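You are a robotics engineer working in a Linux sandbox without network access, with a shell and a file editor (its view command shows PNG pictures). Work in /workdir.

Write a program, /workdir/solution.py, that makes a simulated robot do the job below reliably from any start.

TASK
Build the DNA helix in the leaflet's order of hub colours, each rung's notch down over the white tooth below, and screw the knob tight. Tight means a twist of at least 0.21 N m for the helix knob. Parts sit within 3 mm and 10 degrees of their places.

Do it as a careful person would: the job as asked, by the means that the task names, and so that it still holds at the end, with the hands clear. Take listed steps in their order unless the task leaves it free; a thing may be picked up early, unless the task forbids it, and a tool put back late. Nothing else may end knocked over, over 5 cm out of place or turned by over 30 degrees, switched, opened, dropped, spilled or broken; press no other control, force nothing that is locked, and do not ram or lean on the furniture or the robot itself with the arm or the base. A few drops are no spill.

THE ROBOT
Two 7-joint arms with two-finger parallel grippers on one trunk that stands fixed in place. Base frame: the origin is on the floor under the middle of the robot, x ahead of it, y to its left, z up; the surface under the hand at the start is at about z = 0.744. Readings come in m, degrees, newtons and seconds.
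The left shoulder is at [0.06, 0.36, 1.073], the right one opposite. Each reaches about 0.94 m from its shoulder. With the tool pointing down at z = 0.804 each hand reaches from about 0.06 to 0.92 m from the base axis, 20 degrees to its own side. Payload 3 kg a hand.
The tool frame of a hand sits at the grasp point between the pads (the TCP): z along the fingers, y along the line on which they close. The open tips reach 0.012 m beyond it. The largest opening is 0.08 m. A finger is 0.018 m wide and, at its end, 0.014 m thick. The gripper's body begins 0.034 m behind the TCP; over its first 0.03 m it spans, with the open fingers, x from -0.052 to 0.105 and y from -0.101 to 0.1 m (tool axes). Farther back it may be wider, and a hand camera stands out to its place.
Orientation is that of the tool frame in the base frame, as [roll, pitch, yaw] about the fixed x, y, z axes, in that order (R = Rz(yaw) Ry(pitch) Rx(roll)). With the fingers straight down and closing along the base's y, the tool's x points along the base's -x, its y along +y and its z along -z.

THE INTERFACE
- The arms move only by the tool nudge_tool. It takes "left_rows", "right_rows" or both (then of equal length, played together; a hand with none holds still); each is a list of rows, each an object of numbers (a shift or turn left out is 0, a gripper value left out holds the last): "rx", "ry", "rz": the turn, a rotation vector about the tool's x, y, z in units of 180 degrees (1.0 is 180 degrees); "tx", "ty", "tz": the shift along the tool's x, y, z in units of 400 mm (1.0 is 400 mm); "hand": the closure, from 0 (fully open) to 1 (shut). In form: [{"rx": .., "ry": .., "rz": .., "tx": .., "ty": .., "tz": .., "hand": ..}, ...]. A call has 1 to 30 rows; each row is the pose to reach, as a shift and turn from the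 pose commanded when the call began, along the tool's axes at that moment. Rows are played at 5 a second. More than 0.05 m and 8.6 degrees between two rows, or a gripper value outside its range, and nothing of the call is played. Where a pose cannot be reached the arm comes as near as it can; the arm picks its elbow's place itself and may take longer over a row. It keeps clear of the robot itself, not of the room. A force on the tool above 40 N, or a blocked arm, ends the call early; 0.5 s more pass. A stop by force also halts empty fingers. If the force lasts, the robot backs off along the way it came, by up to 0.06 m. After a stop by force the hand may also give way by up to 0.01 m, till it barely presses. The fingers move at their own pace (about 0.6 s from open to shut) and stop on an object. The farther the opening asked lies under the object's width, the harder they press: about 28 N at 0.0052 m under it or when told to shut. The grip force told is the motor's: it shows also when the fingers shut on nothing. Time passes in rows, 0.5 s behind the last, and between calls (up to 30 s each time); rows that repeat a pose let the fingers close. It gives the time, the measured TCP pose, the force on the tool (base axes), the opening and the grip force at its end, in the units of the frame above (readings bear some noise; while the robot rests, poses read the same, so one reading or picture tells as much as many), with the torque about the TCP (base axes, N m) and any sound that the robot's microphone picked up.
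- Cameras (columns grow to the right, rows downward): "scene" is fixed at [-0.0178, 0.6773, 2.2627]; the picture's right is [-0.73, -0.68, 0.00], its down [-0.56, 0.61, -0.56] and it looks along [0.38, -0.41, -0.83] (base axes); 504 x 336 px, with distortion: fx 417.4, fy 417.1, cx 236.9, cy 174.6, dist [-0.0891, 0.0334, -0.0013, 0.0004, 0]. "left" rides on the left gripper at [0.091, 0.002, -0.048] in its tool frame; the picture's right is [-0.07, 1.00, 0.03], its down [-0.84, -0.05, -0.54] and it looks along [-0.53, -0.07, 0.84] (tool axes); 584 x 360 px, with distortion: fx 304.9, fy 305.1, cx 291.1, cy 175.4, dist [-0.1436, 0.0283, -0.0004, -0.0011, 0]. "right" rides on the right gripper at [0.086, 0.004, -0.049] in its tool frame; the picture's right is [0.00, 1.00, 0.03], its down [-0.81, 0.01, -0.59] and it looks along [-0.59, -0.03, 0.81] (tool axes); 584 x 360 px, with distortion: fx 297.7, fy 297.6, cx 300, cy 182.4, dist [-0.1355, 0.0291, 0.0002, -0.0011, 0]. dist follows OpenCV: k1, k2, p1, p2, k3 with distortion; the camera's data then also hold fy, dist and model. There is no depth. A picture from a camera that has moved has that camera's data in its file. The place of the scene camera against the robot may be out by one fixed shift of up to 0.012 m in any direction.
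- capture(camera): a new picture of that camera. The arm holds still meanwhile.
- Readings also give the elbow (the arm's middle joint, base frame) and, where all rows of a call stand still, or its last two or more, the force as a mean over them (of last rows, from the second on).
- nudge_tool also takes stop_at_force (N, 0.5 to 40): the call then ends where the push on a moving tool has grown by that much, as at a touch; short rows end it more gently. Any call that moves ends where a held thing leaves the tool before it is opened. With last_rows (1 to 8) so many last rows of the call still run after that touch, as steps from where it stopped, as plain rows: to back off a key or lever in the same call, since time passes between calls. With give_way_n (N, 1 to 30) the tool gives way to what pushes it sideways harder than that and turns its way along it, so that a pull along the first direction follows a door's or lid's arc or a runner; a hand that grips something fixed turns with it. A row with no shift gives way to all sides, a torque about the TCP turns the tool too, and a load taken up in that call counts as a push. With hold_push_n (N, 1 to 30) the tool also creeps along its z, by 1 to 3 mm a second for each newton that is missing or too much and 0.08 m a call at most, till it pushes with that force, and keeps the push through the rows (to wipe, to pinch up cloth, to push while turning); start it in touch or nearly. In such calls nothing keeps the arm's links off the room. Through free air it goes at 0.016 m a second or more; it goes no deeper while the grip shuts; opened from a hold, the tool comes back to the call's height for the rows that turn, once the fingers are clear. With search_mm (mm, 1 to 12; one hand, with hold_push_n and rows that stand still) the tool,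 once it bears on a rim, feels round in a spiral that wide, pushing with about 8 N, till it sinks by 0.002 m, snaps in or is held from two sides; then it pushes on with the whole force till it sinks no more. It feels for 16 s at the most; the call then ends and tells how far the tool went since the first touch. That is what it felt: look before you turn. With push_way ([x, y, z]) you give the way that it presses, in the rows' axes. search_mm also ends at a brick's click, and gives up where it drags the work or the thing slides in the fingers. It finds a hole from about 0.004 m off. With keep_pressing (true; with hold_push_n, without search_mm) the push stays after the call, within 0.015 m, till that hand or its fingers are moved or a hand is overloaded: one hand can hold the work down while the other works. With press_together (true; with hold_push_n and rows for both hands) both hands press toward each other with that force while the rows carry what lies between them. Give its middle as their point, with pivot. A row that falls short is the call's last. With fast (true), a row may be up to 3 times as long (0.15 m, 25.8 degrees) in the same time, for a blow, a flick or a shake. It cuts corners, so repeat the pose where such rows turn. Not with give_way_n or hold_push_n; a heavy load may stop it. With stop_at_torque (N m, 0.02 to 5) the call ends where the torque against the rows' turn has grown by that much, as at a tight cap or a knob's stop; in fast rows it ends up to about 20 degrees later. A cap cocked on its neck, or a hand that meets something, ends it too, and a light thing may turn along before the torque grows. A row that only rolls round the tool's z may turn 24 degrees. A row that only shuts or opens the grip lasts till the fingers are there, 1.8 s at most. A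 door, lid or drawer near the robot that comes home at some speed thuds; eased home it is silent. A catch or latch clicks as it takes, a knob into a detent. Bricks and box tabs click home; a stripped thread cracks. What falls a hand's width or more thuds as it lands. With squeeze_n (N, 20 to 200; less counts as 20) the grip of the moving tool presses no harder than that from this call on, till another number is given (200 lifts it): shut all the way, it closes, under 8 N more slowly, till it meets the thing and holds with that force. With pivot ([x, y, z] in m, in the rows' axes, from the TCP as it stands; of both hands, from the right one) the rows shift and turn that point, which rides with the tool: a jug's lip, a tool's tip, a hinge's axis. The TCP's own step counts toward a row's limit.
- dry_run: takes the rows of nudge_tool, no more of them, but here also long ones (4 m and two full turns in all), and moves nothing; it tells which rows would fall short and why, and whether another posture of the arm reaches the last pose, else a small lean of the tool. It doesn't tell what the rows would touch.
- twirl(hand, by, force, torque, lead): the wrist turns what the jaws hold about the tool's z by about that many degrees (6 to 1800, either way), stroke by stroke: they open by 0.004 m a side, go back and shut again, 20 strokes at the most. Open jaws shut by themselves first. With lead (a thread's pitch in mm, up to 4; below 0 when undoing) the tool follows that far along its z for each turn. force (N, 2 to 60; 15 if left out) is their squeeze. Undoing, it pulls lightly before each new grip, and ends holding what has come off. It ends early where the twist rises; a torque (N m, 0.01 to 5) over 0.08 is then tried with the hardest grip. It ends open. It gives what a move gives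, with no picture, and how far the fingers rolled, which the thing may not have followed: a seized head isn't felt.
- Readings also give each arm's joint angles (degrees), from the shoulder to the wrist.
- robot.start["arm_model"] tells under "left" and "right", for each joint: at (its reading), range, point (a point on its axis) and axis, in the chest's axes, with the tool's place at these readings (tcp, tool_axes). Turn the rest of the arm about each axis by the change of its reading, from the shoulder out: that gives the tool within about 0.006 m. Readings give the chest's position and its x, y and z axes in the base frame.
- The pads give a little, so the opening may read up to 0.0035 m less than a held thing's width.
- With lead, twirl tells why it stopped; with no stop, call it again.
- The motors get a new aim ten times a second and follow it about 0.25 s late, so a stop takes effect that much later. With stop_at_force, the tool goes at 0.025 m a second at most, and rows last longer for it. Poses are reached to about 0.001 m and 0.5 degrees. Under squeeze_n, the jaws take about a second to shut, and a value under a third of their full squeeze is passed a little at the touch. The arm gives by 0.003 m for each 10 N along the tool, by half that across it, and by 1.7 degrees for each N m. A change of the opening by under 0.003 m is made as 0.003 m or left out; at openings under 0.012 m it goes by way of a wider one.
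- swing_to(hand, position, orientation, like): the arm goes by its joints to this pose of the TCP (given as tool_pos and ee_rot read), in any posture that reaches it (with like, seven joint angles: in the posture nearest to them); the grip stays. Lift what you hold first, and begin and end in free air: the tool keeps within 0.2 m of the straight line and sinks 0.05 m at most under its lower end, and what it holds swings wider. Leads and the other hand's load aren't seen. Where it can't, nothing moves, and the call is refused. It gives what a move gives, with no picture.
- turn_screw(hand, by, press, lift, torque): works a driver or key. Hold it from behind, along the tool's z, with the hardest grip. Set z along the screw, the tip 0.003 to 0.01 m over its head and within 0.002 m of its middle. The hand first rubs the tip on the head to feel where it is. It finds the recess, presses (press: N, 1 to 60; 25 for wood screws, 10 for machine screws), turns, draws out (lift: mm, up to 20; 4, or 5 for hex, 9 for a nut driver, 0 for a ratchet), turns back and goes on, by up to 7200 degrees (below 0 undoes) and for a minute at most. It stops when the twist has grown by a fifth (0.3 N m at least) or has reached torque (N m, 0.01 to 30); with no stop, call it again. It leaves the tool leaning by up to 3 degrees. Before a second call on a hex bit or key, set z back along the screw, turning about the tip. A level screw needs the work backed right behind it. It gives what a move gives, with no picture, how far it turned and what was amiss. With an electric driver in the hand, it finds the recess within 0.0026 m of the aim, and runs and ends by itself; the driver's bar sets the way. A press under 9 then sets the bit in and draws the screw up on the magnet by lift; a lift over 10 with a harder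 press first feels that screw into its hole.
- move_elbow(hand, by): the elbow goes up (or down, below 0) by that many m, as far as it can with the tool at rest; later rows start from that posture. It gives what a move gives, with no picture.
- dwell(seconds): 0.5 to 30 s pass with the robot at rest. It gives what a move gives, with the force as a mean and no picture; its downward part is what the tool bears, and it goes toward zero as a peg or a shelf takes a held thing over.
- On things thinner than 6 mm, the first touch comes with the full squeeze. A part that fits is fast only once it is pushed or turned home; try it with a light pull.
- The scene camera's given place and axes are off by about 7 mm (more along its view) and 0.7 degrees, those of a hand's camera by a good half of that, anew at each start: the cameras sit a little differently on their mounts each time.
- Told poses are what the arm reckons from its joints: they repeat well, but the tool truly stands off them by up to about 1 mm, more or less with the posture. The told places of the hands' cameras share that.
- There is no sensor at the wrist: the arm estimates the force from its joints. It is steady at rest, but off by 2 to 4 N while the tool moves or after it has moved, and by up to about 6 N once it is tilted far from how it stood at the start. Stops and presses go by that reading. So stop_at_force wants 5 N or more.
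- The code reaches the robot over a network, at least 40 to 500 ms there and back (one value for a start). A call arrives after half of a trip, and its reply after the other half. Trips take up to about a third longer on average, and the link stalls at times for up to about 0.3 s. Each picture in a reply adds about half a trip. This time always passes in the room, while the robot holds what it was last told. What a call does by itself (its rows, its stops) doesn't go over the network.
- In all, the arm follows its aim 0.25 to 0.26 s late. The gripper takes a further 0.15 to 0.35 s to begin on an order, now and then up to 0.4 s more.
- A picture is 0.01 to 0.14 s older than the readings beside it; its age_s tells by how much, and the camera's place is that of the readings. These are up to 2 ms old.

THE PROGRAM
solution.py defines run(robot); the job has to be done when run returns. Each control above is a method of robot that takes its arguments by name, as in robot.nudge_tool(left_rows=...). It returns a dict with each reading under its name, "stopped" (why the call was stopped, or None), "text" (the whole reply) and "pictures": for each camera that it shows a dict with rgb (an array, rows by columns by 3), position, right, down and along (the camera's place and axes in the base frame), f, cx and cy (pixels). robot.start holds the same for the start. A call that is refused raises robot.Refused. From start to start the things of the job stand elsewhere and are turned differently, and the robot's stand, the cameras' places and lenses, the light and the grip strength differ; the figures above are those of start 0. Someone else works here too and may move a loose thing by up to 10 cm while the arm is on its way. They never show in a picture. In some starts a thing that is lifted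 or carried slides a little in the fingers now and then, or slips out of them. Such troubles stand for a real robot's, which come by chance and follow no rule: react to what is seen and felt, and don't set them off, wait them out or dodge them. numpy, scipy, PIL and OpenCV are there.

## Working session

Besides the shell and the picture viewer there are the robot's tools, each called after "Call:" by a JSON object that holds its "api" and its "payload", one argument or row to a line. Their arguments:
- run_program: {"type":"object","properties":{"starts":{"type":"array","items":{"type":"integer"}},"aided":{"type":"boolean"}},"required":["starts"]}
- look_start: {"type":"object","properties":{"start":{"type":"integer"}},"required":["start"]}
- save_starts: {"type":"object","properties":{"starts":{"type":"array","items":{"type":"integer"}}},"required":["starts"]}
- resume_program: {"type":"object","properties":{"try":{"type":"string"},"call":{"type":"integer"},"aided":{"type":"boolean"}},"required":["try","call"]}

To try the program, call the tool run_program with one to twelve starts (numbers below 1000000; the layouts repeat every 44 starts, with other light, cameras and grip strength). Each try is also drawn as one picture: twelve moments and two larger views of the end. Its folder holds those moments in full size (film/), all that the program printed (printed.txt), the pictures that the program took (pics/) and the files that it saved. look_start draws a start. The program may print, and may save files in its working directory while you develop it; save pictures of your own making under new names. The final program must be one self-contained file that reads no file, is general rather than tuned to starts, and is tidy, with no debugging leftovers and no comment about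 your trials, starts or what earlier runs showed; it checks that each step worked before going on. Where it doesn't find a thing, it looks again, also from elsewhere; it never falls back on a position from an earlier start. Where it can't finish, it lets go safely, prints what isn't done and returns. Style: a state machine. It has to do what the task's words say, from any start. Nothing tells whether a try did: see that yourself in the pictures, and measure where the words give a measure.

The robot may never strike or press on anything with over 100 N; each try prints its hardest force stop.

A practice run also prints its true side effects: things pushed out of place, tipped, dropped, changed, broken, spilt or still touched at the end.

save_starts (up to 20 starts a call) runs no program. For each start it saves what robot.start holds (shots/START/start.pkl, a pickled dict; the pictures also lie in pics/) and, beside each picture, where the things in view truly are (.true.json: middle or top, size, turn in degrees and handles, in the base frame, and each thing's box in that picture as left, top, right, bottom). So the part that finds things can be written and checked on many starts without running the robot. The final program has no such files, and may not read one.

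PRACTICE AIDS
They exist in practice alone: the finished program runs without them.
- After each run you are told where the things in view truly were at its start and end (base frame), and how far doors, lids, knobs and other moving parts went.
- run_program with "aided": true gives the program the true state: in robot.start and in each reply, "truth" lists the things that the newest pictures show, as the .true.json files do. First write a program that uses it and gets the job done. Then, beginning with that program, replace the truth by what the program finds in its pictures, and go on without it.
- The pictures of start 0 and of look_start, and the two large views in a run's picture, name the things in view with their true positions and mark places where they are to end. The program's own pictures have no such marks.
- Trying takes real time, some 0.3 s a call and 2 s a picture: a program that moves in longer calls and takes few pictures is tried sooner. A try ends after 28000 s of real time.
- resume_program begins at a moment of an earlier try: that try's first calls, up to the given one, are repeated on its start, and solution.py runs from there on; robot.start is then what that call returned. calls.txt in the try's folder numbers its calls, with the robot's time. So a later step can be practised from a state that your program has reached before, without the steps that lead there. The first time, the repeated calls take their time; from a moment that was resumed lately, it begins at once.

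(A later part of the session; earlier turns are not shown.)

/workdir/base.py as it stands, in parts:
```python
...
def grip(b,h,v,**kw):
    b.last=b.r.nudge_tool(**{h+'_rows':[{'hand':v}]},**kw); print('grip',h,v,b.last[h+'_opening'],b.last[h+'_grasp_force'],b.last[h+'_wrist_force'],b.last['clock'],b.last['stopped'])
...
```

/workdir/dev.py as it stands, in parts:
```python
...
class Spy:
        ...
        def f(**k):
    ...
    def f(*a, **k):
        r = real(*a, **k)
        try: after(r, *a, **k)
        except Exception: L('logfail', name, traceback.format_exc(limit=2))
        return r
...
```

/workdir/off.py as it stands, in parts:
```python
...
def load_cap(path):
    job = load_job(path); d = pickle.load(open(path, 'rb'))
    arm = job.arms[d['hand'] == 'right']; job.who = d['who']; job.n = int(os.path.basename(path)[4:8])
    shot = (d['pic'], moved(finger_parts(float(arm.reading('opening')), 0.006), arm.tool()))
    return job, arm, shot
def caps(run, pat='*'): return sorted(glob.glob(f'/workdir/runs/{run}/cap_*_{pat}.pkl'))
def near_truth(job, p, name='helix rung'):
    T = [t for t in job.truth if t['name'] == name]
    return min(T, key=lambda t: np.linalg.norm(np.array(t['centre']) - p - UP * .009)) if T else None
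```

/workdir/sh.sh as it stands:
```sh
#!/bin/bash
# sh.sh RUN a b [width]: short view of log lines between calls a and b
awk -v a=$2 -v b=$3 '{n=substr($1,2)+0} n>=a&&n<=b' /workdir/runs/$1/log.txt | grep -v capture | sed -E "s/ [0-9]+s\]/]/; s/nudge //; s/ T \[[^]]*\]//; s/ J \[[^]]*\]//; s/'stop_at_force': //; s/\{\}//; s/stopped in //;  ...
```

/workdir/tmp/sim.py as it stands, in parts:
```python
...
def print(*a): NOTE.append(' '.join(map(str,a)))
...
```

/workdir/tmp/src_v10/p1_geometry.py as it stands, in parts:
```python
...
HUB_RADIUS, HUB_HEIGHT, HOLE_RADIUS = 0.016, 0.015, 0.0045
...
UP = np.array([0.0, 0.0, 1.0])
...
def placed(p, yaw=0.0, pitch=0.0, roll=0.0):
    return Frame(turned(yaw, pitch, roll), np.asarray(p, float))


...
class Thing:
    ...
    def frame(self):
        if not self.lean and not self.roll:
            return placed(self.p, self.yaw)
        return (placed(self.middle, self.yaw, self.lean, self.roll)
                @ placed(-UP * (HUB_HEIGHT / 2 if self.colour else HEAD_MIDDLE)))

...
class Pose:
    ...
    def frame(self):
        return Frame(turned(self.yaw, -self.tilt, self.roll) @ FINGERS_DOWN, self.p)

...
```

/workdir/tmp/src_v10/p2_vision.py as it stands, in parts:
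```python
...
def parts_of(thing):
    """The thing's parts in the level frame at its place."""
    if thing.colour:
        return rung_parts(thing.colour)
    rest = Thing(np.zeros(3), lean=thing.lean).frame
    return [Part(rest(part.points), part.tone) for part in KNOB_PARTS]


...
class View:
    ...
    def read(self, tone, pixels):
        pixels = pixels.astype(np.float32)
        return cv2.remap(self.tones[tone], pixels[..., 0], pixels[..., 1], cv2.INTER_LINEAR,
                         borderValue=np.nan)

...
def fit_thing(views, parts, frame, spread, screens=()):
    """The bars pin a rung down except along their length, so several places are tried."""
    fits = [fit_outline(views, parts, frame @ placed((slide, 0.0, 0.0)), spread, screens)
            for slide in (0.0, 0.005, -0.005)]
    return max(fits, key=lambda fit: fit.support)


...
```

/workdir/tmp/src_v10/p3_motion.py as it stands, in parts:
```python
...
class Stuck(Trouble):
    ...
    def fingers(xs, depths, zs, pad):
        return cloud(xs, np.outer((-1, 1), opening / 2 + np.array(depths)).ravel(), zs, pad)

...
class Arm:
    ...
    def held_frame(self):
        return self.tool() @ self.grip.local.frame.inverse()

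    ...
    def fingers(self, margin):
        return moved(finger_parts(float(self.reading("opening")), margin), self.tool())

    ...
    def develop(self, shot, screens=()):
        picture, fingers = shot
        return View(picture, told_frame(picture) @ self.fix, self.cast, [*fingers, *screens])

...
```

View /workdir/tmp/v.png

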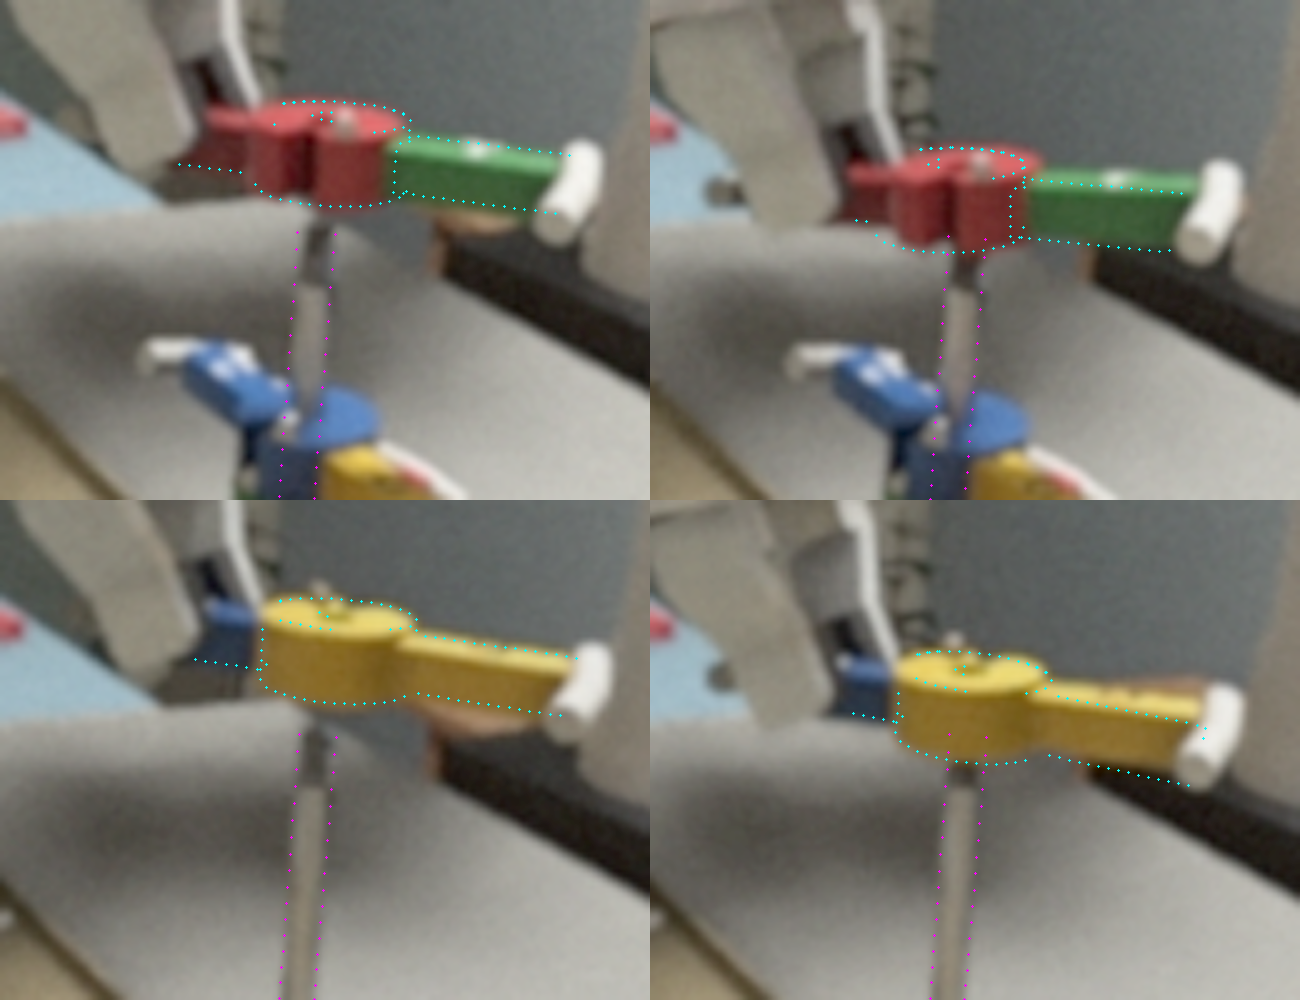

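```bash
cd /workdir && for r in runs/03[6-9]* runs/04*; do [ -f $r/log.txt ] && awk -v r=$(basename $r) '/STATE thread/{lv=$NF} /feel_in/{ if (lv<10) {s=$0; sub(/.*feel_in /,"",s); gsub(/-0\./,"0.",s); gsub(/ +/," ",s); gsub(/\[ /,"[",s); print s}}' $r/log.txt; done | sort | uniq -c | sort -k2,2 -k1,1nr; grep -h "feel_in 33" runs/042_start4833/log.txt | cut -d' ' -f4-9 | tr '\n' ';'; echo;  grep -h "feel_in 33" runs/039_start186/log.txt | cut -d' ' -f4-9 | tr '\n' ';'; echo; ./sh.sh 042_start4403 160 172 200 | grep -v move_; grep -n "above 40\|40 N" runs/042_start4403/log.txt runs/042_start4401/log.txt | cut -c1-300
```

```text
    210 11 True [0. 0.]
      4 11 True [-2. 0.]
      2 11 True [-1. 0.]
      2 11 True [1. 0.]
      1 11 False [1. -1.]
      1 11 True [0. -1.]
      1 11 True [0. 1.]
      1 11 True [2. 0.]
    214 33 True [0. 0.]
      7 33 True [1. 0.]
      2 33 True [0. 1.]
      1 33 True [-1. 0.]
      1 33 True [2. 0.]
33 True [ 1. -0.];33 True [0. 0.];33 True [1. 0.];33 True [0. 0.];33 True [0. 0.];33 True [0. 0.];33 True [1. 0.];33 True [0. 0.];33 True [ 1. -0.];33 True [0. 0.];33 True [-2.  1.];
33 True [0. 0.];33 True [0. 0.];33 True [0. 0.];33 True [0. 1.];33 True [0. 0.];33 True [0. 0.];33 True [0. 0.];33 True [0. 0.];33 True [ 1. -0.];33 True [0. 0.];33 True [0. 0.];
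[160] r 4 [0.7113,0.0584,0.9577] [-179.9,27.0,169.4] F [0.1,-1.4,0.1] op 0.0111 
[161] l 16 [0.7622,0.2356,1.0672] [180.0,32.0,79.6] F [2.4,-0.4,2.9] op 0.0796 
[162] l 1 [0.7622,0.2358,1.0671] [-180.0,32.0,79.7] F [2.5,-0.4,2.9] op 0.0796 
[163] fit sight_held d [ 0.7 0. -3. ] [ 0. -3. -0.] sup 0.38 123 | at [0.7469 0.0518 0.9389] -10.6 true [0.746,0.052,0.948] yaw -11.0 tilt 4 z [0.934,0.962]
[163] rod [ 0.9927 -0.1204 0. ] 0.4
[164] r 1 [0.7113,0.0585,0.9579] [-179.9,27.0,169.4] F [-0.2,-0.4,0.9] op 0.0111 
[165] rod [ 0.2191 0.9757 -0. ] 0.0
[165] STATE thread level 0
[166] r 3 [0.7108,0.0594,0.9625] [-179.8,24.5,169.5] F [0.3,-0.5,-0.9] op 0.0111 
[167] r 14 {6.0} [0.7118,0.0595,0.9482] [-179.8,24.7,169.5] F [3.1,-2.5,2.2] op 0.0111 
[167] feel_in 33 True [0. 0.]
[168] l 1 [0.7622,0.2357,1.0671] [-180.0,32.0,79.7] F [2.8,-0.5,2.8] op 0.0796 
[169] fit sight_held d [-1.2 -0. -1.7] [0. 5.3 0. ] sup 0.77 117 | at [0.7455 0.0531 0.926 ] -10.6 true [0.747,0.053,0.936] yaw -11.0 tilt 7 z [0.92,0.952]
[169] PRINT THREAD: the red rung has slid in the fingers
[169] STATE recover level 0
[170] l 2 {8.0} [0.7622,0.2357,1.0671] [-180.0,32.0,79.7] F [2.6,-0.5,2.9] op 0.0796 
[171] r 8 {8.0} [0.711,0.0596,0.9778] [-179.8,24.5,169.5] F [1.0,-1.3,-0.2] op 0.0111 
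[172] l 16 [0.3802,0.4502,1.0722] [179.9,0.0,180.0] F [1.6,-0.2,0.4] op 0.0796 
runs/042_start4403/log.txt:1012:[822 1402s]     nudge r 1 {} [0.8487, -0.1267, 0.764] [-179.8, -15.2, 7.9] F [-0.8, -0.5, 4.5] T [-0.17, -0.02, 0.14] op 0.0 J [8, 72, 15, 55, -23, 41, -161] STOP stopped in row 1 (right hand): the force on the tool passed its limit at 40 N (the reading 
runs/042_start4403/log.txt:1044:[847 1443s]      TEXT stops so far: 1, the hardest at 40 N
runs/042_start4403/log.txt:1049:[851 1447s]      TEXT stops so far: 1, the hardest at 40 N
runs/042_start4403/log.txt:1066:[865 1472s]      TEXT stops so far: 1, the hardest at 40 N
runs/042_start4403/log.txt:1132:[920 1554s]      TEXT stops so far: 1, the hardest at 40 N
runs/042_start4403/log.txt:1198:[975 1639s]      TEXT stops so far: 1, the hardest at 40 N
runs/042_start4403/log.txt:1257:[1025 1724s]      TEXT stops so far: 1, the hardest at 40 N
runs/042_start4403/log.txt:1282:[1045 1755s]      TEXT stops so far: 1, the hardest at 40 N
runs/042_start4403/log.txt:1296:[1057 1775s]      TEXT stops so far: 1, the hardest at 40 N
runs/042_start4403/log.txt:1304:[1064 1785s]      TEXT stops so far: 1, the hardest at 40 N
runs/042_start4403/log.txt:1313:[1070 1799s]      TEXT stops so far: 1, the hardest at 40 N
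runs/042_start4403/log.txt:1366:[1108 1862s]      TEXT stops so far: 1, the hardest at 40 N
runs/042_start4403/log.txt:1394:[1131 1902s]      TEXT stops so far: 1, the hardest at 40 N
runs/042_start4403/log.txt:1400:[1136 1911s]      TEXT stops so far: 1, the hardest at 40 N
runs/042_start4403/log.txt:1414:[1146 1929s]      TEXT stops so far: 1, the hardest at 40 N
runs/042_start4403/log.txt:1481:[1197 2015s]      TEXT stops so far: 1, the hardest at 40 N
runs/042_start4403/log.txt:1499:[1211 2040s]      TEXT stops so far: 1, the hardest at 40 N
runs/042_start4403/log.txt:1539:[1240 2084s]      TEXT stops so far: 1, the hardest at 40 N
runs/042_start4403/log.txt:1566:[1263 2120s]      TEXT stops so far: 1, the hardest at 40 N
runs/042_start4403/log.txt:1575:[1270 2132s]      TEXT stops so far: 1, the hardest at 40 N
runs/042_start4403/log.txt:1585:[1279 2144s]      TEXT stops so far: 1, the hardest at 40 N
runs/042_start4403/log.txt:1597:[1289 2163s]      TEXT stops so far: 1, the hardest at 40 N
runs/042_start4403/log.txt:1663:[1340 2254s]      TEXT stops so far: 1, the hardest at 40 N
runs/042_start4403/log.txt:1718:[1383 2325s]      TEXT stops so far: 1, the hardest at 40 N
runs/042_start4403/log.txt:1723:[1387 2332s]      TEXT stops so far: 1, the hardest at 40 N
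runs/042_start4403/log.txt:1729:[1392 2342s]      TEXT stops so far: 1, the hardest at 40 N
runs/042_start4403/log.txt:1746:[1406 2432s]      TEXT stops so far: 1, the hardest at 40 N | fingers rolled: 1060.0 | strokes: 7
runs/042_start4403/log.txt:1748:[1407 2496s]      TEXT stops so far: 1, the hardest at 40 N | fingers rolled: 900.0 | strokes: 6
runs/042_start4403/log.txt:1750:[1408 2549s]      TEXT stops so far: 1, the hardest at 40 N | fingers rolled: 248.0 | strokes: 6 | stopped: it turns too hard, or the strokes slip, at about 0.44 N m
runs/042_start4403/log.txt:1763:[1418 2565s]      TEXT stops so far: 1, the hardest at 40 N
runs/042_start4403/log.txt:1768:[1422 2572s]      TEXT stops so far: 1, the hardest at 40 N
runs/042_start4403/log.txt:1771:[1424 2578s]      TEXT stops so far: 1, the hardest at 40 N
runs/042_start4403/log.txt:1776:[1428 2584s]      TEXT stops so far: 1, the hardest at 40 N
runs/042_start4403/log.txt:1833:[1480 2666s]      TEXT stops so far: 1, the hardest at 40 N
runs/042_start4403/log.txt:1841:[1487 2677s]      TEXT stops so far: 1, the hardest at 40 N
runs/042_start4403/log.txt:1847:[1492 2686s]      TEXT stops so far: 1, the hardest at 40 N
runs/042_start4401/log.txt:957:[768 1188s]     nudge r 1 {} [0.5682, -0.1357, 0.7545] [-180.0, 8.0, -166.7] F [0.6, 0.6, -0.5] T [0.02, 0.0, 0.06] op 0.0242 J [35, 35, -8, 128, 16, 10, 0] STOP stopped in row 1 (right hand): the force on the tool passed its limit at 40 N (the reading 
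runs/042_start4401/log.txt:971:[779 1203s]      TEXT stops so far: 1, the hardest at 40 N
runs/042_start4401/log.txt:1023:[817 1256s]      TEXT stops so far: 1, the hardest at 40 N
runs/042_start4401/log.txt:1075:[857 1314s]      TEXT stops so far: 1, the hardest at 40 N
runs/042_start4401/log.txt:1080:[861 1320s]      TEXT stops so far: 1, the hardest at 40 N
runs/042_start4401/log.txt:1083:[863 1325s]      TEXT stops so far: 1, the hardest at 40 N
runs/042_start4401/log.txt:1090:[869 1332s]      TEXT stops so far: 1, the hardest at 40 N
runs/042_start4401/log.txt:1104:[880 1408s]      TEXT stops so far: 1, the hardest at 40 N | fingers rolled: 1050.0 | strokes: 7
runs/042_start4401/log.txt:1106:[881 1468s]      TEXT stops so far: 1, the hardest at 40 N | fingers rolled: 900.0 | strokes: 6
runs/042_start4401/log.txt:1108:[882 1502s]      TEXT stops so far: 1, the hardest at 40 N | fingers rolled: 266.0 | strokes: 3
runs/042_start4401/log.txt:1120:[891 1518s]      TEXT stops so far: 1, the hardest at 40 N
runs/042_start4401/log.txt:1125:[895 1524s]      TEXT stops so far: 1, the hardest at 40 N
runs/042_start4401/log.txt:1133:[902 1536s]      TEXT stops so far: 1, the hardest at 40 N
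runs/042_start4401/log.txt:1148:[914 1578s]      TEXT stops so far: 1, the hardest at 40 N | fingers rolled: 30.0 | strokes: 4 | stopped: it turns too hard, or the strokes slip, at about 0.45 N m
runs/042_start4401/log.txt:1160:[923 1595s]      TEXT stops so far: 1, the hardest at 40 N
runs/042_start4401/log.txt:1165:[927 1601s]      TEXT stops so far: 1, the hardest at 40 N
runs/042_start4401/log.txt:1168:[929 1606s]      TEXT stops so far: 1, the hardest at 40 N
runs/042_start4401/log.txt:1175:[935 1613s]      TEXT stops so far: 1, the hardest at 40 N
runs/042_start4401/log.txt:1189:[946 1653s]      TEXT stops so far: 1, the hardest at 40 N | fingers rolled: 22.0 | strokes: 4 | stopped: it turns too hard, or the strokes slip, at about 0.54 N m
runs/042_start4401/log.txt:1201:[955 1670s]      TEXT stops so far: 1, the hardest at 40 N
runs/042_start4401/log.txt:1206:[959 1676s]      TEXT stops so far: 1, the hardest at 40 N
runs/042_start4401/log.txt:1209:[961 1681s]      TEXT stops so far: 1, the hardest at 40 N
runs/042_start4401/log.txt:1216:[967 1688s]      TEXT stops so far: 1, the hardest at 40 N
runs/042_start4401/log.txt:1230:[978 1729s]      TEXT stops so far: 1, the hardest at 40 N | fingers rolled: 23.0 | strokes: 4 | stopped: it turns too hard, or the strokes slip, at about 0.43 N m
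runs/042_start4401/log.txt:1242:[987 1745s]      TEXT stops so far: 1, the hardest at 40 N
runs/042_start4401/log.txt:1247:[991 1751s]      TEXT stops so far: 1, the hardest at 40 N
runs/042_start4401/log.txt:1250:[993 1756s]      TEXT stops so far: 1, the hardest at 40 N
runs/042_start4401/log.txt:1257:[999 1763s]      TEXT stops so far: 1, the hardest at 40 N
runs/042_start4401/log.txt:1271:[1010 1804s]      TEXT stops so far: 1, the hardest at 40 N | fingers rolled: 25.0 | strokes: 4 | stopped: it turns too hard, or the strokes slip, at about 0.59 N m
runs/042_start4401/log.txt:1283:[1019 1822s]      TEXT stops so far: 1, the hardest at 40 N
runs/042_start4401/log.txt:1288:[1023 1828s]      TEXT stops so far: 1, the hardest at 40 N
runs/042_start4401/log.txt:1296:[1030 1838s]      TEXT stops so far: 1, the hardest at 40 N
runs/042_start4401/log.txt:1310:[1041 1879s]      TEXT stops so far: 1, the hardest at 40 N | fingers rolled: 29.0 | strokes: 4 | stopped: it turns too hard, or the strokes slip, at about 0.54 N m
runs/042_start4401/log.txt:1322:[1050 1895s]      TEXT stops so far: 1, the hardest at 40 N
runs/042_start4401/log.txt:1327:[1054 1902s]      TEXT stops so far: 1, the hardest at 40 N
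runs/042_start4401/log.txt:1330:[1056 1906s]      TEXT stops so far: 1, the hardest at 40 N
runs/042_start4401/log.txt:1337:[1062 1913s]      TEXT stops so far: 1, the hardest at 40 N
runs/042_start4401/log.txt:1351:[1073 1955s]      TEXT stops so far: 1, the hardest at 40 N | fingers rolled: 38.0 | strokes: 4 | stopped: it turns too hard, or the strokes slip, at about 0.53 N m
runs/042_start4401/log.txt:1363:[1082 1971s]      TEXT stops so far: 1, the hardest at 40 N
runs/042_start4401/log.txt:1368:[1086 1977s]      TEXT stops so far: 1, the hardest at 40 N
runs/042_start4401/log.txt:1371:[1088 1983s]      TEXT stops so far: 1, the hardest at 40 N
runs/042_start4401/log.txt:1378:[1094 1990s]      TEXT stops so far: 1, the hardest at 40 N
runs/042_start4401/log.txt:1392:[1105 2032s]      TEXT stops so far: 1, the hardest at 40 N | fingers rolled: 22.0 | strokes: 4 | stopped: it turns too hard, or the strokes slip, at about 0.53 N m
runs/042_start4401/log.txt:1404:[1114 2050s]      TEXT stops so far: 1, the hardest at 40 N
runs/042_start4401/log.txt:1409:[1118 2056s]      TEXT stops so far: 1, the hardest at 40 N
runs/042_start4401/log.txt:1412:[1120 2060s]      TEXT stops so far: 1, the hardest at 40 N
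runs/042_start4401/log.txt:1419:[1126 2067s]      TEXT stops so far: 1, the hardest at 40 N
runs/042_start4401/log.txt:1433:[1137 2109s]      TEXT stops so far: 1, the hardest at 40 N | fingers rolled: 22.0 | strokes: 4 | stopped: it turns too hard, or the strokes slip, at about 0.51 N m
runs/042_start4401/log.txt:1445:[1146 2125s]      TEXT stops so far: 1, the hardest at 40 N
runs/042_start4401/log.txt:1450:[1150 2131s]      TEXT stops so far: 1, the hardest at 40 N
runs/042_start4401/log.txt:1453:[1152 2136s]      TEXT stops so far: 1, the hardest at 40 N
runs/042_start4401/log.txt:1460:[1158 2143s]      TEXT stops so far: 1, the hardest at 40 N
runs/042_start4401/log.txt:1474:[1169 2185s]      TEXT stops so far: 1, the hardest at 40 N | fingers rolled: 38.0 | strokes: 4 | stopped: it turns too hard, or the strokes slip, at about 0.46 N m
runs/042_start4401/log.txt:1486:[1178 2201s]      TEXT stops so far: 1, the hardest at 40 N
runs/042_start4401/log.txt:1491:[1182 2207s]      TEXT stops so far: 1, the hardest at 40 N
runs/042_start4401/log.txt:1499:[1189 2218s]      TEXT stops so far: 1, the hardest at 40 N
runs/042_start4401/log.txt:1514:[1201 2259s]      TEXT stops so far: 1, the hardest at 40 N | fingers rolled: 22.0 | strokes: 4 | stopped: it turns too hard, or the strokes slip, at about 0.46 N m
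runs/042_start4401/log.txt:1526:[1210 2275s]      TEXT stops so far: 1, the hardest at 40 N
runs/042_start4401/log.txt:1531:[1214 2282s]      TEXT stops so far: 1, the hardest at 40 N
runs/042_start4401/log.txt:1539:[1221 2294s]      TEXT stops so far: 1, the hardest at 40 N
runs/042_start4401/log.txt:1553:[1232 2334s]      TEXT stops so far: 1, the hardest at 40 N | fingers rolled: 16.0 | strokes: 4 | stopped: it turns too hard, or the strokes slip, at about 0.41 N m
runs/042_start4401/log.txt:1565:[1241 2351s]      TEXT stops so far: 1, the hardest at 40 N
runs/042_start4401/log.txt:1570:[1245 2357s]      TEXT stops so far: 1, the hardest at 40 N
runs/042_start4401/log.txt:1578:[1252 2368s]      TEXT stops so far: 1, the hardest at 40 N
runs/042_start4401/log.txt:1592:[1263 2409s]      TEXT stops so far: 1, the hardest at 40 N | fingers rolled: 22.0 | strokes: 4 | stopped: it turns too hard, or the strokes slip, at about 0.43 N m
runs/042_start4401/log.txt:1604:[1272 2425s]      TEXT stops so far: 1, the hardest at 40 N
runs/042_start4401/log.txt:1609:[1276 2432s]      TEXT stops so far: 1, the hardest at 40 N
runs/042_start4401/log.txt:1617:[1283 2443s]      TEXT stops so far: 1, the hardest at 40 N
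runs/042_start4401/log.txt:1631:[1294 2484s]      TEXT stops so far: 1, the hardest at 40 N | fingers rolled: 22.0 | strokes: 4 | stopped: it turns too hard, or the strokes slip, at about 0.46 N m
runs/042_start4401/log.txt:1643:[1303 2500s]      TEXT stops so far: 1, the hardest at 40 N
runs/042_start4401/log.txt:1648:[1307 2506s]      TEXT stops so far: 1, the hardest at 40 N
runs/042_start4401/log.txt:1656:[1314 2516s]      TEXT stops so far: 1, the hardest at 40 N
runs/042_start4401/log.txt:1670:[1325 2557s]      TEXT stops so far: 1, the hardest at 40 N | fingers rolled: 23.0 | strokes: 4 | stopped: it turns too hard, or the strokes slip, at about 0.46 N m
runs/042_start4401/log.txt:1683:[1335 2574s]      TEXT stops so far: 1, the hardest at 40 N
runs/042_start4401/log.txt:1688:[1339 2580s]      TEXT stops so far: 1, the hardest at 40 N
runs/042_start4401/log.txt:1696:[1346 2592s]      TEXT stops so far: 1, the hardest at 40 N
runs/042_start4401/log.txt:1710:[1357 2633s]      TEXT stops so far: 1, the hardest at 40 N | fingers rolled: 22.0 | strokes: 4 | stopped: it turns too hard, or the strokes slip, at about 0.45 N m
runs/042_start4401/log.txt:1722:[1366 2650s]      TEXT stops so far: 1, the hardest at 40 N
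runs/042_start4401/log.txt:1727:[1370 2656s]      TEXT stops so far: 1, the hardest at 40 N
runs/042_start4401/log.txt:1730:[1372 2660s]      TEXT stops so far: 1, the hardest at 40 N
runs/042_start4401/log.txt:1737:[1378 2667s]      TEXT stops so far: 1, the hardest at 40 N
runs/042_start4401/log.txt:1751:[1389 2708s]      TEXT stops so far: 1, the hardest at 40 N | fingers rolled: 22.0 | strokes: 4 | stopped: it turns too hard, or the strokes slip, at about 0.48 N m
runs/042_start4401/log.txt:1763:[1398 2725s]      TEXT stops so far: 1, the hardest at 40 N
runs/042_start4401/log.txt:1768:[1402 2731s]      TEXT stops so far: 1, the hardest at 40 N
runs/042_start4401/log.txt:1771:[1404 2736s]      TEXT stops so far: 1, the hardest at 40 N
runs/042_start4401/log.txt:1778:[1410 2743s]      TEXT stops so far: 1, the hardest at 40 N
runs/042_start4401/log.txt:1792:[1421 2783s]      TEXT stops so far: 1, the hardest at 40 N | fingers rolled: 22.0 | strokes: 4 | stopped: it turns too hard, or the strokes slip, at about 0.48 N m
```

```bash
cd /workdir && ./sh.sh 042_start4403 815 826 170 | grep -v move_; echo; ./sh.sh 042_start4401 757 772 170 | grep -v move_; grep -E "^\[(76[4-9]) " runs/042_start4401/log.txt | grep -o "J \[.*\]" | cut -c1-60
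```

```text
[815] r 1 [0.82,-0.0895,0.9038] [179.9,4.9,-160.2] F [-0.5,-0.9,1.7] op 0.0237 
[816] r 1 [0.82,-0.0895,0.9038] [179.9,4.9,-160.2] F [-0.5,-0.9,1.7] op 0.0237 
[817] r 28 [0.8476,-0.1269,0.8117] [-179.8,-14.8,7.9] F [-0.5,-1.7,1.3] op 0.0237 
[818] r 1 [0.8479,-0.1265,0.812] [-179.8,-14.9,7.9] F [-0.8,-2.3,1.2] op 0.0237 
[819] fit still_there d [ 0.6 -0. 0. ] [ 0. 0. -1.1] sup 0.62 324 | at [ 0.8609 -0.0726 0.7466] -83.4 true [0.86,-0.072,0.756] yaw -84.0 tilt 0 z [0.746,0.765]
[820] r 2 [0.8473,-0.1266,0.7878] [-179.9,-14.9,7.9] F [0.0,-0.7,2.7] op 0.0237 
[821] r 10 {8.0} [0.8478,-0.1273,0.7619] [-179.9,-14.9,7.9] F [-1.9,-0.7,1.7] op 0.0237 
[822] r 1 [0.8487,-0.1267,0.764] [-179.8,-15.2,7.9] F [-0.8,-0.5,4.5] op 0.0 STOP row 1 force on the tool passed its limit at 40 N (the reading 
[823] r 1 [0.8486,-0.1267,0.764] [-179.8,-15.2,7.9] F [-0.9,-0.4,4.4] op 0.0 
[823] LOST blue rung 0.0
[824] r 1 [0.8482,-0.1269,0.7626] [-179.8,-15.2,7.9] F [-1.2,-1.0,0.1] op 0.0239 
[825] r 1 [0.8483,-0.1268,0.7628] [-179.8,-15.2,7.9] F [-1.2,-0.9,0.1] op 0.0239 
[826] r 6 [0.8479,-0.1271,0.8125] [-179.8,-15.2,7.9] F [-0.5,-1.7,1.5] op 0.0239 
[826] pick False right w 0.008 tilt -15.0 op 0.024 cost 3.95 true [0.858,-0.082,0.756] yaw -69.0 tilt 0 z [0.746,0.765]
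[826] PRINT FETCH: the blue rung did not come into the hand
[826] STATE recover level 7

[757] fit still_there d [-0.8 -0.5 0. ] [0. 0. 1.3] sup 0.64 272 | at [ 0.8689 -0.2205 0.7452] -83.8 true [0.868,-0.221,0.754] yaw -85.0 tilt 0 z [0.745,0.764]
[758] r 2 [0.8549,-0.2758,0.7867] [-179.9,8.0,-175.1] F [-2.2,-0.1,-1.0] op 0.0242 
[759] r 2 [0.8549,-0.2757,0.7868] [-179.9,8.0,-175.1] F [-2.1,0.3,-0.5] op 0.0242 
[760] r 2 [0.8548,-0.2758,0.7854] [-179.9,8.0,-175.1] F [-1.8,-0.2,-0.7] op 0.0242 
[761] r 10 {8.0} [0.8548,-0.2751,0.7594] [-179.9,8.0,-175.1] F [-1.5,0.1,0.8] op 0.0242 
[762] r 1 [0.8547,-0.2752,0.7595] [179.7,8.3,-175.2] F [-1.6,-0.6,0.5] op 0.0072 
[763] r 1 [0.8547,-0.2752,0.7595] [179.7,8.3,-175.2] F [-1.4,-0.3,0.8] op 0.0072 
[764] r 6 [0.8543,-0.2762,0.8098] [179.8,8.3,-175.1] F [0.0,-0.5,-1.7] op 0.0072 
[764] pick True right w 0.008 tilt 8.0 op 0.024 cost 3.13 true [0.866,-0.221,0.804] yaw -84.0 tilt 0 z [0.795,0.814]
[765] r 16 [0.5681,-0.1359,0.8048] [-180.0,8.0,-166.7] F [-0.5,-0.7,0.3] op 0.0072 
[766] r 4 [0.5678,-0.1363,0.7698] [-180.0,8.0,-166.7] F [-1.4,-1.1,-1.1] op 0.0072 
[767] r 12 {6.0} [0.5692,-0.136,0.7552] [179.9,8.0,-166.7] F [0.5,-0.5,0.7] op 0.0072 
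[768] r 1 [0.5682,-0.1357,0.7545] [-180.0,8.0,-166.7] F [0.6,0.6,-0.5] op 0.0242 STOP row 1 force on the tool passed its limit at 40 N (the reading 
[769] r 1 [0.5681,-0.1357,0.7546] [179.9,8.0,-166.7] F [0.5,0.5,-0.2] op 0.0242 
[770] r 6 [0.5675,-0.1353,0.8047] [179.9,8.0,-166.7] F [-0.3,-0.2,0.1] op 0.0242 
[770] STATE fetch level 9
[771] r 4 [0.5732,-0.0885,0.8615] [179.9,-7.9,-151.5] F [-0.4,-0.1,-0.4] op 0.0242 
[772] r 1 [0.5732,-0.0888,0.8614] [179.9,-7.9,-151.5] F [-0.6,-0.3,-0.4] op 0.0797 
J [13, 63, -12, 62, 14, 48, -5]
J [38, 27, -12, 130, 14, 16, 1]
J [36, 32, -10, 129, 15, 12, 0]
J [35, 35, -8, 128, 16, 10, 0]
J [35, 35, -8, 128, 16, 10, 0]
J [35, 35, -8, 128, 16, 10, 0]
```

```bash
cd /workdir && sed -n 300,452p src/p3_motion.py
```

```text
class Arm:
    """One arm with its hand and camera. The readings are shared with the other arm."""

    def __init__(self, robot, readings, side):
        self.robot, self.readings, self.side = robot, readings, side
        self.sign = 1 if side == "left" else -1
        self.shoulder = np.array([0.06, 0.36 * self.sign, readings["chest position"][2]])
        self.aim = Pose(np.zeros(3), 0.0)
        self.resume()
        self.opening = OPEN
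        self.held = self.grip = None
        self.failed_poses = deque(maxlen=4)
        picture = robot.capture(camera=side)["pictures"][side]
        self.mount = self.tool().inverse() @ told_frame(picture)
        self.cast = np.ones(3)
        self.fix = placed(np.zeros(3))

    def reading(self, name):
        return np.array(self.readings[f"{self.side}_{name}"], float)

    def call(self, control, **arguments):
        """Runs a control, keeps its readings, and tells why it stopped, if it did."""
        try:
            reply = getattr(self.robot, control)(**arguments)
        except self.robot.Refused as refusal:
            raise Trouble(f"the {self.side} arm refused {control}: {refusal}") from refusal
        self.readings.update(reply)
        return reply["stopped"]

    def tool(self):
        return placed(self.reading("tool_pos"), *self.reading("ee_rot")[::-1])

    def resume(self):
        """Takes the measured pose as the commanded one."""
        self.aim = Pose.of(self.tool(), self.aim.yaw)

    def miss(self, pose):
        return self.tool().offset(pose.frame)

    # ---- reach
    def wrist(self, pose):
        along = pose.frame.R[:, 2]
        flange = pose.p - 0.207 * along
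        inward = self.shoulder - flange
        return flange + 0.088 * unit(inward - along * (inward @ along))

    def twist(self, pose):
        """How far the last joint is from the middle of its travel."""
        return pose.yaw - bearing(pose.p - self.shoulder) + 45.0 * self.sign

    def limb(self, pose):
        """The wrist's place and the direction from there to the elbow, with the elbow up."""
        wrist = self.wrist(pose)
        way = unit(wrist - self.shoulder)
        stretch = min(np.linalg.norm(wrist - self.shoulder), 0.719)
        along = (stretch ** 2 + UPPER_ARM ** 2 - LOWER_ARM ** 2) / (2 * stretch)
        rise = np.sqrt(max(UPPER_ARM ** 2 - along ** 2, 0.0))
        return wrist, unit(self.shoulder + way * along + unit(UP - way * way[2]) * rise - wrist)

    def bend(self, pose):
        """How far the wrist is bent inwards. Where it passes straight, it may flip over, and
        then winds up against its stops."""
        wrist, back = self.limb(pose)
        plane = np.array([-UP, unit((wrist - self.shoulder) * (1, 1, 0))])
        return bearing(plane @ -back) - bearing(plane @ pose.frame.R[:, 2]) - 12.0

    def spare_reach(self, pose):
        """How far the arm is from its limits: stretched out, folded up, or the wrist bent back
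        or twisted to its stop. A degree counts as 4 mm."""
        stretch = np.linalg.norm(self.wrist(pose) - self.shoulder)
        return min(0.717 - stretch, stretch - 0.25, 0.004 * (self.bend(pose) - LEAST_BEND),
                   0.004 * (MOST_TWIST - abs(self.twist(pose))))

    def reaches(self, pose, spare, bend=EASY_BEND):
        return self.bend(pose) >= bend and self.spare_reach(pose) >= spare

    def unwound(self, pose):
        """The same pose with its yaw counted so that the last joint can follow."""
        twist = self.twist(pose)
        return replace(pose, yaw=pose.yaw + wrap(twist) - twist)

    def forearm(self, pose):
        """Balls (x, y, z, radius) that cover the wrist and the forearm, with the elbow up."""
        wrist, back = self.limb(pose)
        inward = unit(np.cross(back, pose.frame.R[:, 2])) * self.sign
        return np.column_stack([wrist + FOREARM_BALLS[:, :2] @ (back, inward), FOREARM_BALLS[:, 2]])

    def bulk(self, pose):
        hand = np.column_stack([pose.frame(HAND_BALLS[:, :3]), HAND_BALLS[:, 3]])
        return np.vstack([hand, self.forearm(pose)])

    def apart(self, pose, other, other_pose=None):
        """The gap between this arm at that pose and the other arm."""
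        mine, theirs = self.bulk(pose)[:, None], other.bulk(other_pose or other.aim)
        spans = np.linalg.norm(mine[..., :3] - theirs[:, :3], axis=2)
        return np.min(spans - mine[..., 3] - theirs[:, 3])

    # ---- moving
    def play(self, poses, closure=None, **options):
        """Plays poses as rows, and tells why the robot stopped, if it did."""
        for first in range(0, len(poses), 30):
            rows = []
            for pose in poses[first:first + 30]:
                step = self.aim.frame.inverse() @ pose.frame
                turn = Rotation.from_matrix(step.R).as_rotvec() / np.pi
                rows.append(dict(zip(("tx", "ty", "tz", "rx", "ry", "rz"),
                                     map(float, (*step.p / 0.4, *turn)))))
                if closure is not None:
                    rows[-1]["hand"] = closure
            stopped = self.call("nudge_tool", **{f"{self.side}_rows": rows}, **options)
            self.aim = poses[first + len(rows) - 1]
            if stopped:
                self.resume()
                return stopped
        return None

    def move(self, *goals, step=0.04, within=0.004):
        """Goes through free air by way of these poses, and makes sure that it arrives."""
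        for _ in range(3):
            poses = [self.aim]
            for goal in goals:
                poses += poses[-1].towards(goal, step, 7.5)
            stopped = self.play(poses[1:] + poses[-1:])
            if stopped:
                raise Trouble(f"the {self.side} arm was stopped: {stopped}")
            if self.miss(goals[-1]) > within:
                self.play([self.aim] * 2)
            if self.miss(goals[-1]) <= within:
                return
            self.raise_elbow()
            self.resume()
            goals = goals[-1:]
        if self.miss(goals[-1]) > within + 0.002:
            raise Stuck(f"the {self.side} arm does not get to {goals[-1].p.round(3)}")

    def raise_elbow(self):
        """Left to itself, the elbow wanders aside move by move, till a joint meets its stop."""
        if abs(self.reading("joint angles")[2]) > 28.0:
            self.call("move_elbow", hand=self.side, by=0.3)

    def wound_up(self):
        return np.abs(self.reading("joint angles")[[2, 4]]).max() > 60.0

    def swing(self, goal):
        """Goes to the goal by the joints, into a plain posture. This needs room all round."""
        turn = -self.sign * bearing(goal.p - self.shoulder)
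        angles = Rotation.from_matrix(goal.frame.R).as_euler("xyz", degrees=True)
        self.call("swing_to", hand=self.side, position=goal.p.tolist(),
                  orientation=angles.tolist(), like=[turn, -30.0, 0.0, 150.0, 0.0, 60.0, turn])
        self.aim = goal
        self.resume()
```

```bash
cd /workdir && f=$(grep -l "feel_in 11 False" runs/03[3-9]*/log.txt runs/04*/log.txt); for g in $f; do echo $g; grep -A60 "feel_in 11 False" $g | grep -E "feel_in|threaded |PRINT" | head -3 | cut -c1-200; done; sed -n 196,262p src/p3_motion.py; cat > tmp/g5.py <<'EOF'
exec(open('/workdir/off.py').read())
rows=[]
for run in sorted(os.listdir('/workdir/runs')):
    if run<'039': continue
    for c in caps(run,'align_*')+caps(run,'thread_*'):
        job,arm,shot=load_cap(c); pl=job.placer
        if arm is pl or not pl.held or not pl.held.colour: continue
        v=arm.develop(shot); exp=pl.held_frame(); t=near_truth(job,exp.p)
        sp=(0.004, 0.0002, 0.003, 0.3, 4.0, 0.3)
        f0=fit_thing([v], parts_of(pl.held), exp,sp, pl.fingers(0.001))
        piv=pl.grip.local.p*(1,1,0)+UP*HUB_HEIGHT/2
        fs=[f0]+[fit_thing([v], parts_of(pl.held), exp@placed(piv,0.0,a)@placed(-piv),sp, pl.fingers(0.001)) for a in (-5.,5.)]
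        f1=max(fs,key=lambda f:f.support)
        tl=lambda f: np.degrees(np.arccos(f.frame.R[2,2]))
        er=lambda f: 1000*((f.frame.p-t['centre'])@exp.R[:,0])
        rows.append((run,job.n,t['tilt'],tl(f0),tl(f1),f0.support,f1.support,er(f0),er(f1)))
R=np.array([r[2:] for r in rows],float); print(len(R))
print('tilt rms',np.sqrt(np.mean((R[:,1]-R[:,0])**2)),np.sqrt(np.mean((R[:,2]-R[:,0])**2)),'sup',R[:,3].mean(),R[:,4].mean(),np.sort(R[:,4])[:8],'x rms',np.sqrt((R[:,5:7]**2).mean(0)))
for r in rows:
    if abs(r[3]-r[2])>2.5 or abs(r[4]-r[2])>2.5: print(r[0],r[1],np.round(r[2:],2))
EOF
time python tmp/g5.py
```

```text
runs/035_start30/log.txt
[651 1207s] feel_in 11 False [1. 0.]
[681 1260s] threaded green 6 0.45 1163 (array([-0.5, -0.3,  0.5]), array([ 1. , -0.8, -1.4])) true [0.666, -0.038, 0.867] yaw -149.0 tilt 0 z [0.858, 0.877] goal yaw -148.0
[681 1260s] found_threaded None 0.5339210760557639
runs/039_start186/log.txt
[678 1269s] feel_in 11 False [ 1. -1.]
[712 1327s] threaded blue 6 0.6 1393 (array([-0.4,  0.7, -0.3]), array([-0.8, -0.3, -0. ])) true [0.599, -0.138, 0.881] yaw 172.0 tilt 0 z [0.871, 0.89] goal yaw 172.0
[712 1327s] found_threaded Thing(p=array([ 0.5983, -0.1386,  0.8714]), yaw=np.float64(171.99120384329896), colour='blue', lean=0.0, roll=0.0) 0.6797323150466263

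# ---------------------------------------------------------------------------- grips
@dataclass(frozen=True, eq=False)
class Grip:
    """A way to hold a thing: the TCP's pose in the thing's frame, how wide the fingers come
    down, what the opening reads once they hold, and how much it is disliked."""
    local: Pose
    opening: float
    width: float
    cost: float = 0.0

    def on(self, thing):
        """The hand's pose. Its fingers always close along a level line."""
        tilt = self.local.tilt + heading(self.local.yaw) @ (-thing.lean, thing.roll, 0.0)
        return Pose(thing.frame(self.local.p), thing.yaw + self.local.yaw, tilt)

    def load(self, thing):
        """The held thing's cloud in the tool's frame."""
        spots = cloud_of(thing)
        return np.column_stack([self.local.frame.inverse()(spots[:, :3]), spots[:, 3]])


def pinch(spot, yaw, tilt, tips=0.0013):
    """The pose that has the fingers' lowest corners this high and their ends around the spot."""
    sine, cosine = np.sin(np.radians(tilt)), np.cos(np.radians(tilt))
    height = tips + 0.012 * cosine + 0.009 * abs(sine)
    return Pose(spot - heading(yaw) * 0.0095 * sine + UP * height, yaw, tilt)


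# The rod passes the hand only if it holds a bar and leans well away from the hub.
THREADING_TILT = 27.0
THREADING_GRIPS = [Grip(pinch(-0.0312 * heading(yaw), yaw, THREADING_TILT), 0.026, 0.0114)
                   for yaw in (0.0, 180.0)]
SCREWING_GRIP = Grip(pinch(np.zeros(3), 0.0, 0.0, 0.0065), 0.05, 0.031)
TILTS = (0.0, 8.0, 14.0, 20.0, 27.0, -15.0, -27.0)
RIGHTING_TILTS = (-25.0, 20.0, -35.0, 10.0, -15.0, 0.0, 27.0, -45.0, -53.0, 36.0, -62.0)


@lru_cache
def carrying_grips(is_rung):
    """Grips that will do to bring a thing to a better place, the best liked first."""
    grips = []
    if not is_rung:
        for tilt, tips, opening in product((*TILTS, 35.0, -38.0), (0.0055, 0.0142), (0.05, 0.041)):
            cost = abs(tilt) / 30 + (opening < 0.05) / 2 + (tips > 0.01) * (1 + abs(tilt) / 10)
            grips.append(Grip(pinch(np.zeros(3), 0.0, tilt, tips), opening, 0.031, cost))
        return sorted(grips, key=lambda grip: grip.cost)
    for side, yaw, tilt in product((-1, 1), (0.0, 180.0), TILTS):
        lean = abs(tilt) / 60
        for opening, aside, cost in ((0.028, 0, 0.0), (0.021, 0, 0.3), (0.018, 0, 0.7),
                                     (0.018, 0.001, 0.9), (0.018, -0.001, 0.9)):
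            spot = np.array([side * 0.0312, aside, 0.0])
            grips.append(Grip(pinch(spot, yaw, tilt), opening, 0.0114, cost + lean))
        grips += [Grip(pinch(np.zeros(3), yaw + side * skew, tilt), 0.042, 0.031, 2.0 + lean)
                  for skew in (12.0, 28.0)]
        for end, (opening, cost) in product((1, -1), ((0.024, 1.0), (0.018, 1.4))):
            # A cap rises towards its anticlockwise end, which is the easier one to hold.
            spot = side * np.array([CAP_ORBIT - 0.0005, end * 0.018, 0.0])
            grips.append(Grip(pinch(spot, yaw + 90.0, tilt), opening, 0.008,
                              cost + lean + (end < 0) * (1.2 + 6 * lean)))
    return sorted(grips, key=lambda grip: grip.cost)


def righting_grips(thing, tilt):
    """Yields grips, with the hand at this tilt, that close along the axis about which the thing
    has fallen over: on the two sides of the knob's head, or on an upper end of a rung's cap."""
    frame = thing.frame
451
tilt rms 1.0300258614359412 1.1790374261630894 sup 0.755147614481629 0.7697458014291975 [0.5138 0.5254 0.5321 0.537  0.5398 0.5429 0.5472 0.5524] x rms [0.898 0.926]
039_start181 236 [ 0.    3.5   5.07  0.64  0.69 -1.01 -1.29]
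039_start192 234 [ 0.    2.03  3.08  0.54  0.59 -1.51 -6.93]
039_start194 250 [0.   2.19 2.98 0.74 0.78 1.07 1.15]
039_start194 256 [3.   0.36 0.57 0.68 0.69 1.13 1.06]
039_start30 694 [ 7.    3.85  6.82  0.29  0.76 -2.81 -2.4 ]
039_start34 772 [ 0.    0.54  2.82  0.65  0.66 -0.58  0.28]
039_start34 490 [ 0.    2.8   2.8   0.7   0.7  -1.14 -1.14]
039_start40 492 [ 0.    4.06  4.06  0.7   0.7  -1.57 -1.57]
039_start40 498 [ 4.    0.8   5.21  0.66  0.67 -1.1   0.74]
039_start40 601 [ 3.    0.24  0.24  0.71  0.71 -0.36 -0.36]
042_start34 856 [ 0.    1.36  3.13  0.66  0.68 -0.25 -1.11]
042_start34 571 [ 4.    1.07  5.39  0.63  0.65 -0.86 -1.37]
042_start34 931 [ 7.    4.16  3.22  0.52  0.73 -2.87  1.98]
042_start4449 269 [ 3.    1.31  8.04  0.51  0.65 -5.3   1.75]
042_start4449 586 [4.   0.37 0.37 0.51 0.51 1.56 1.56]
042_start4449 305 [ 0.    0.68  6.58  0.65  0.68 -1.56 -0.35]
042_start4499 169 [ 0.    3.03  1.9   0.51  0.53  1.11 -0.55]
042_start4499 260 [ 0.    0.04  3.27  0.73  0.76 -0.88 -0.05]
042_start4499 538 [ 0.    3.03  3.28  0.78  0.79 -0.09 -0.19]
042_start4499 176 [1.   3.11 3.51 0.57 0.57 0.63 0.77]
042_start4499 267 [0.   1.45 3.58 0.67 0.7  0.73 0.77]
042_start4833 662 [ 0.    3.85  2.08  0.62  0.79  0.57 -0.83]
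042_start4833 944 [ 0.    4.6   2.06  0.58  0.71 -0.73  0.35]
real	1m19.289s
user	1m16.402s
sys	0m2.419s
```

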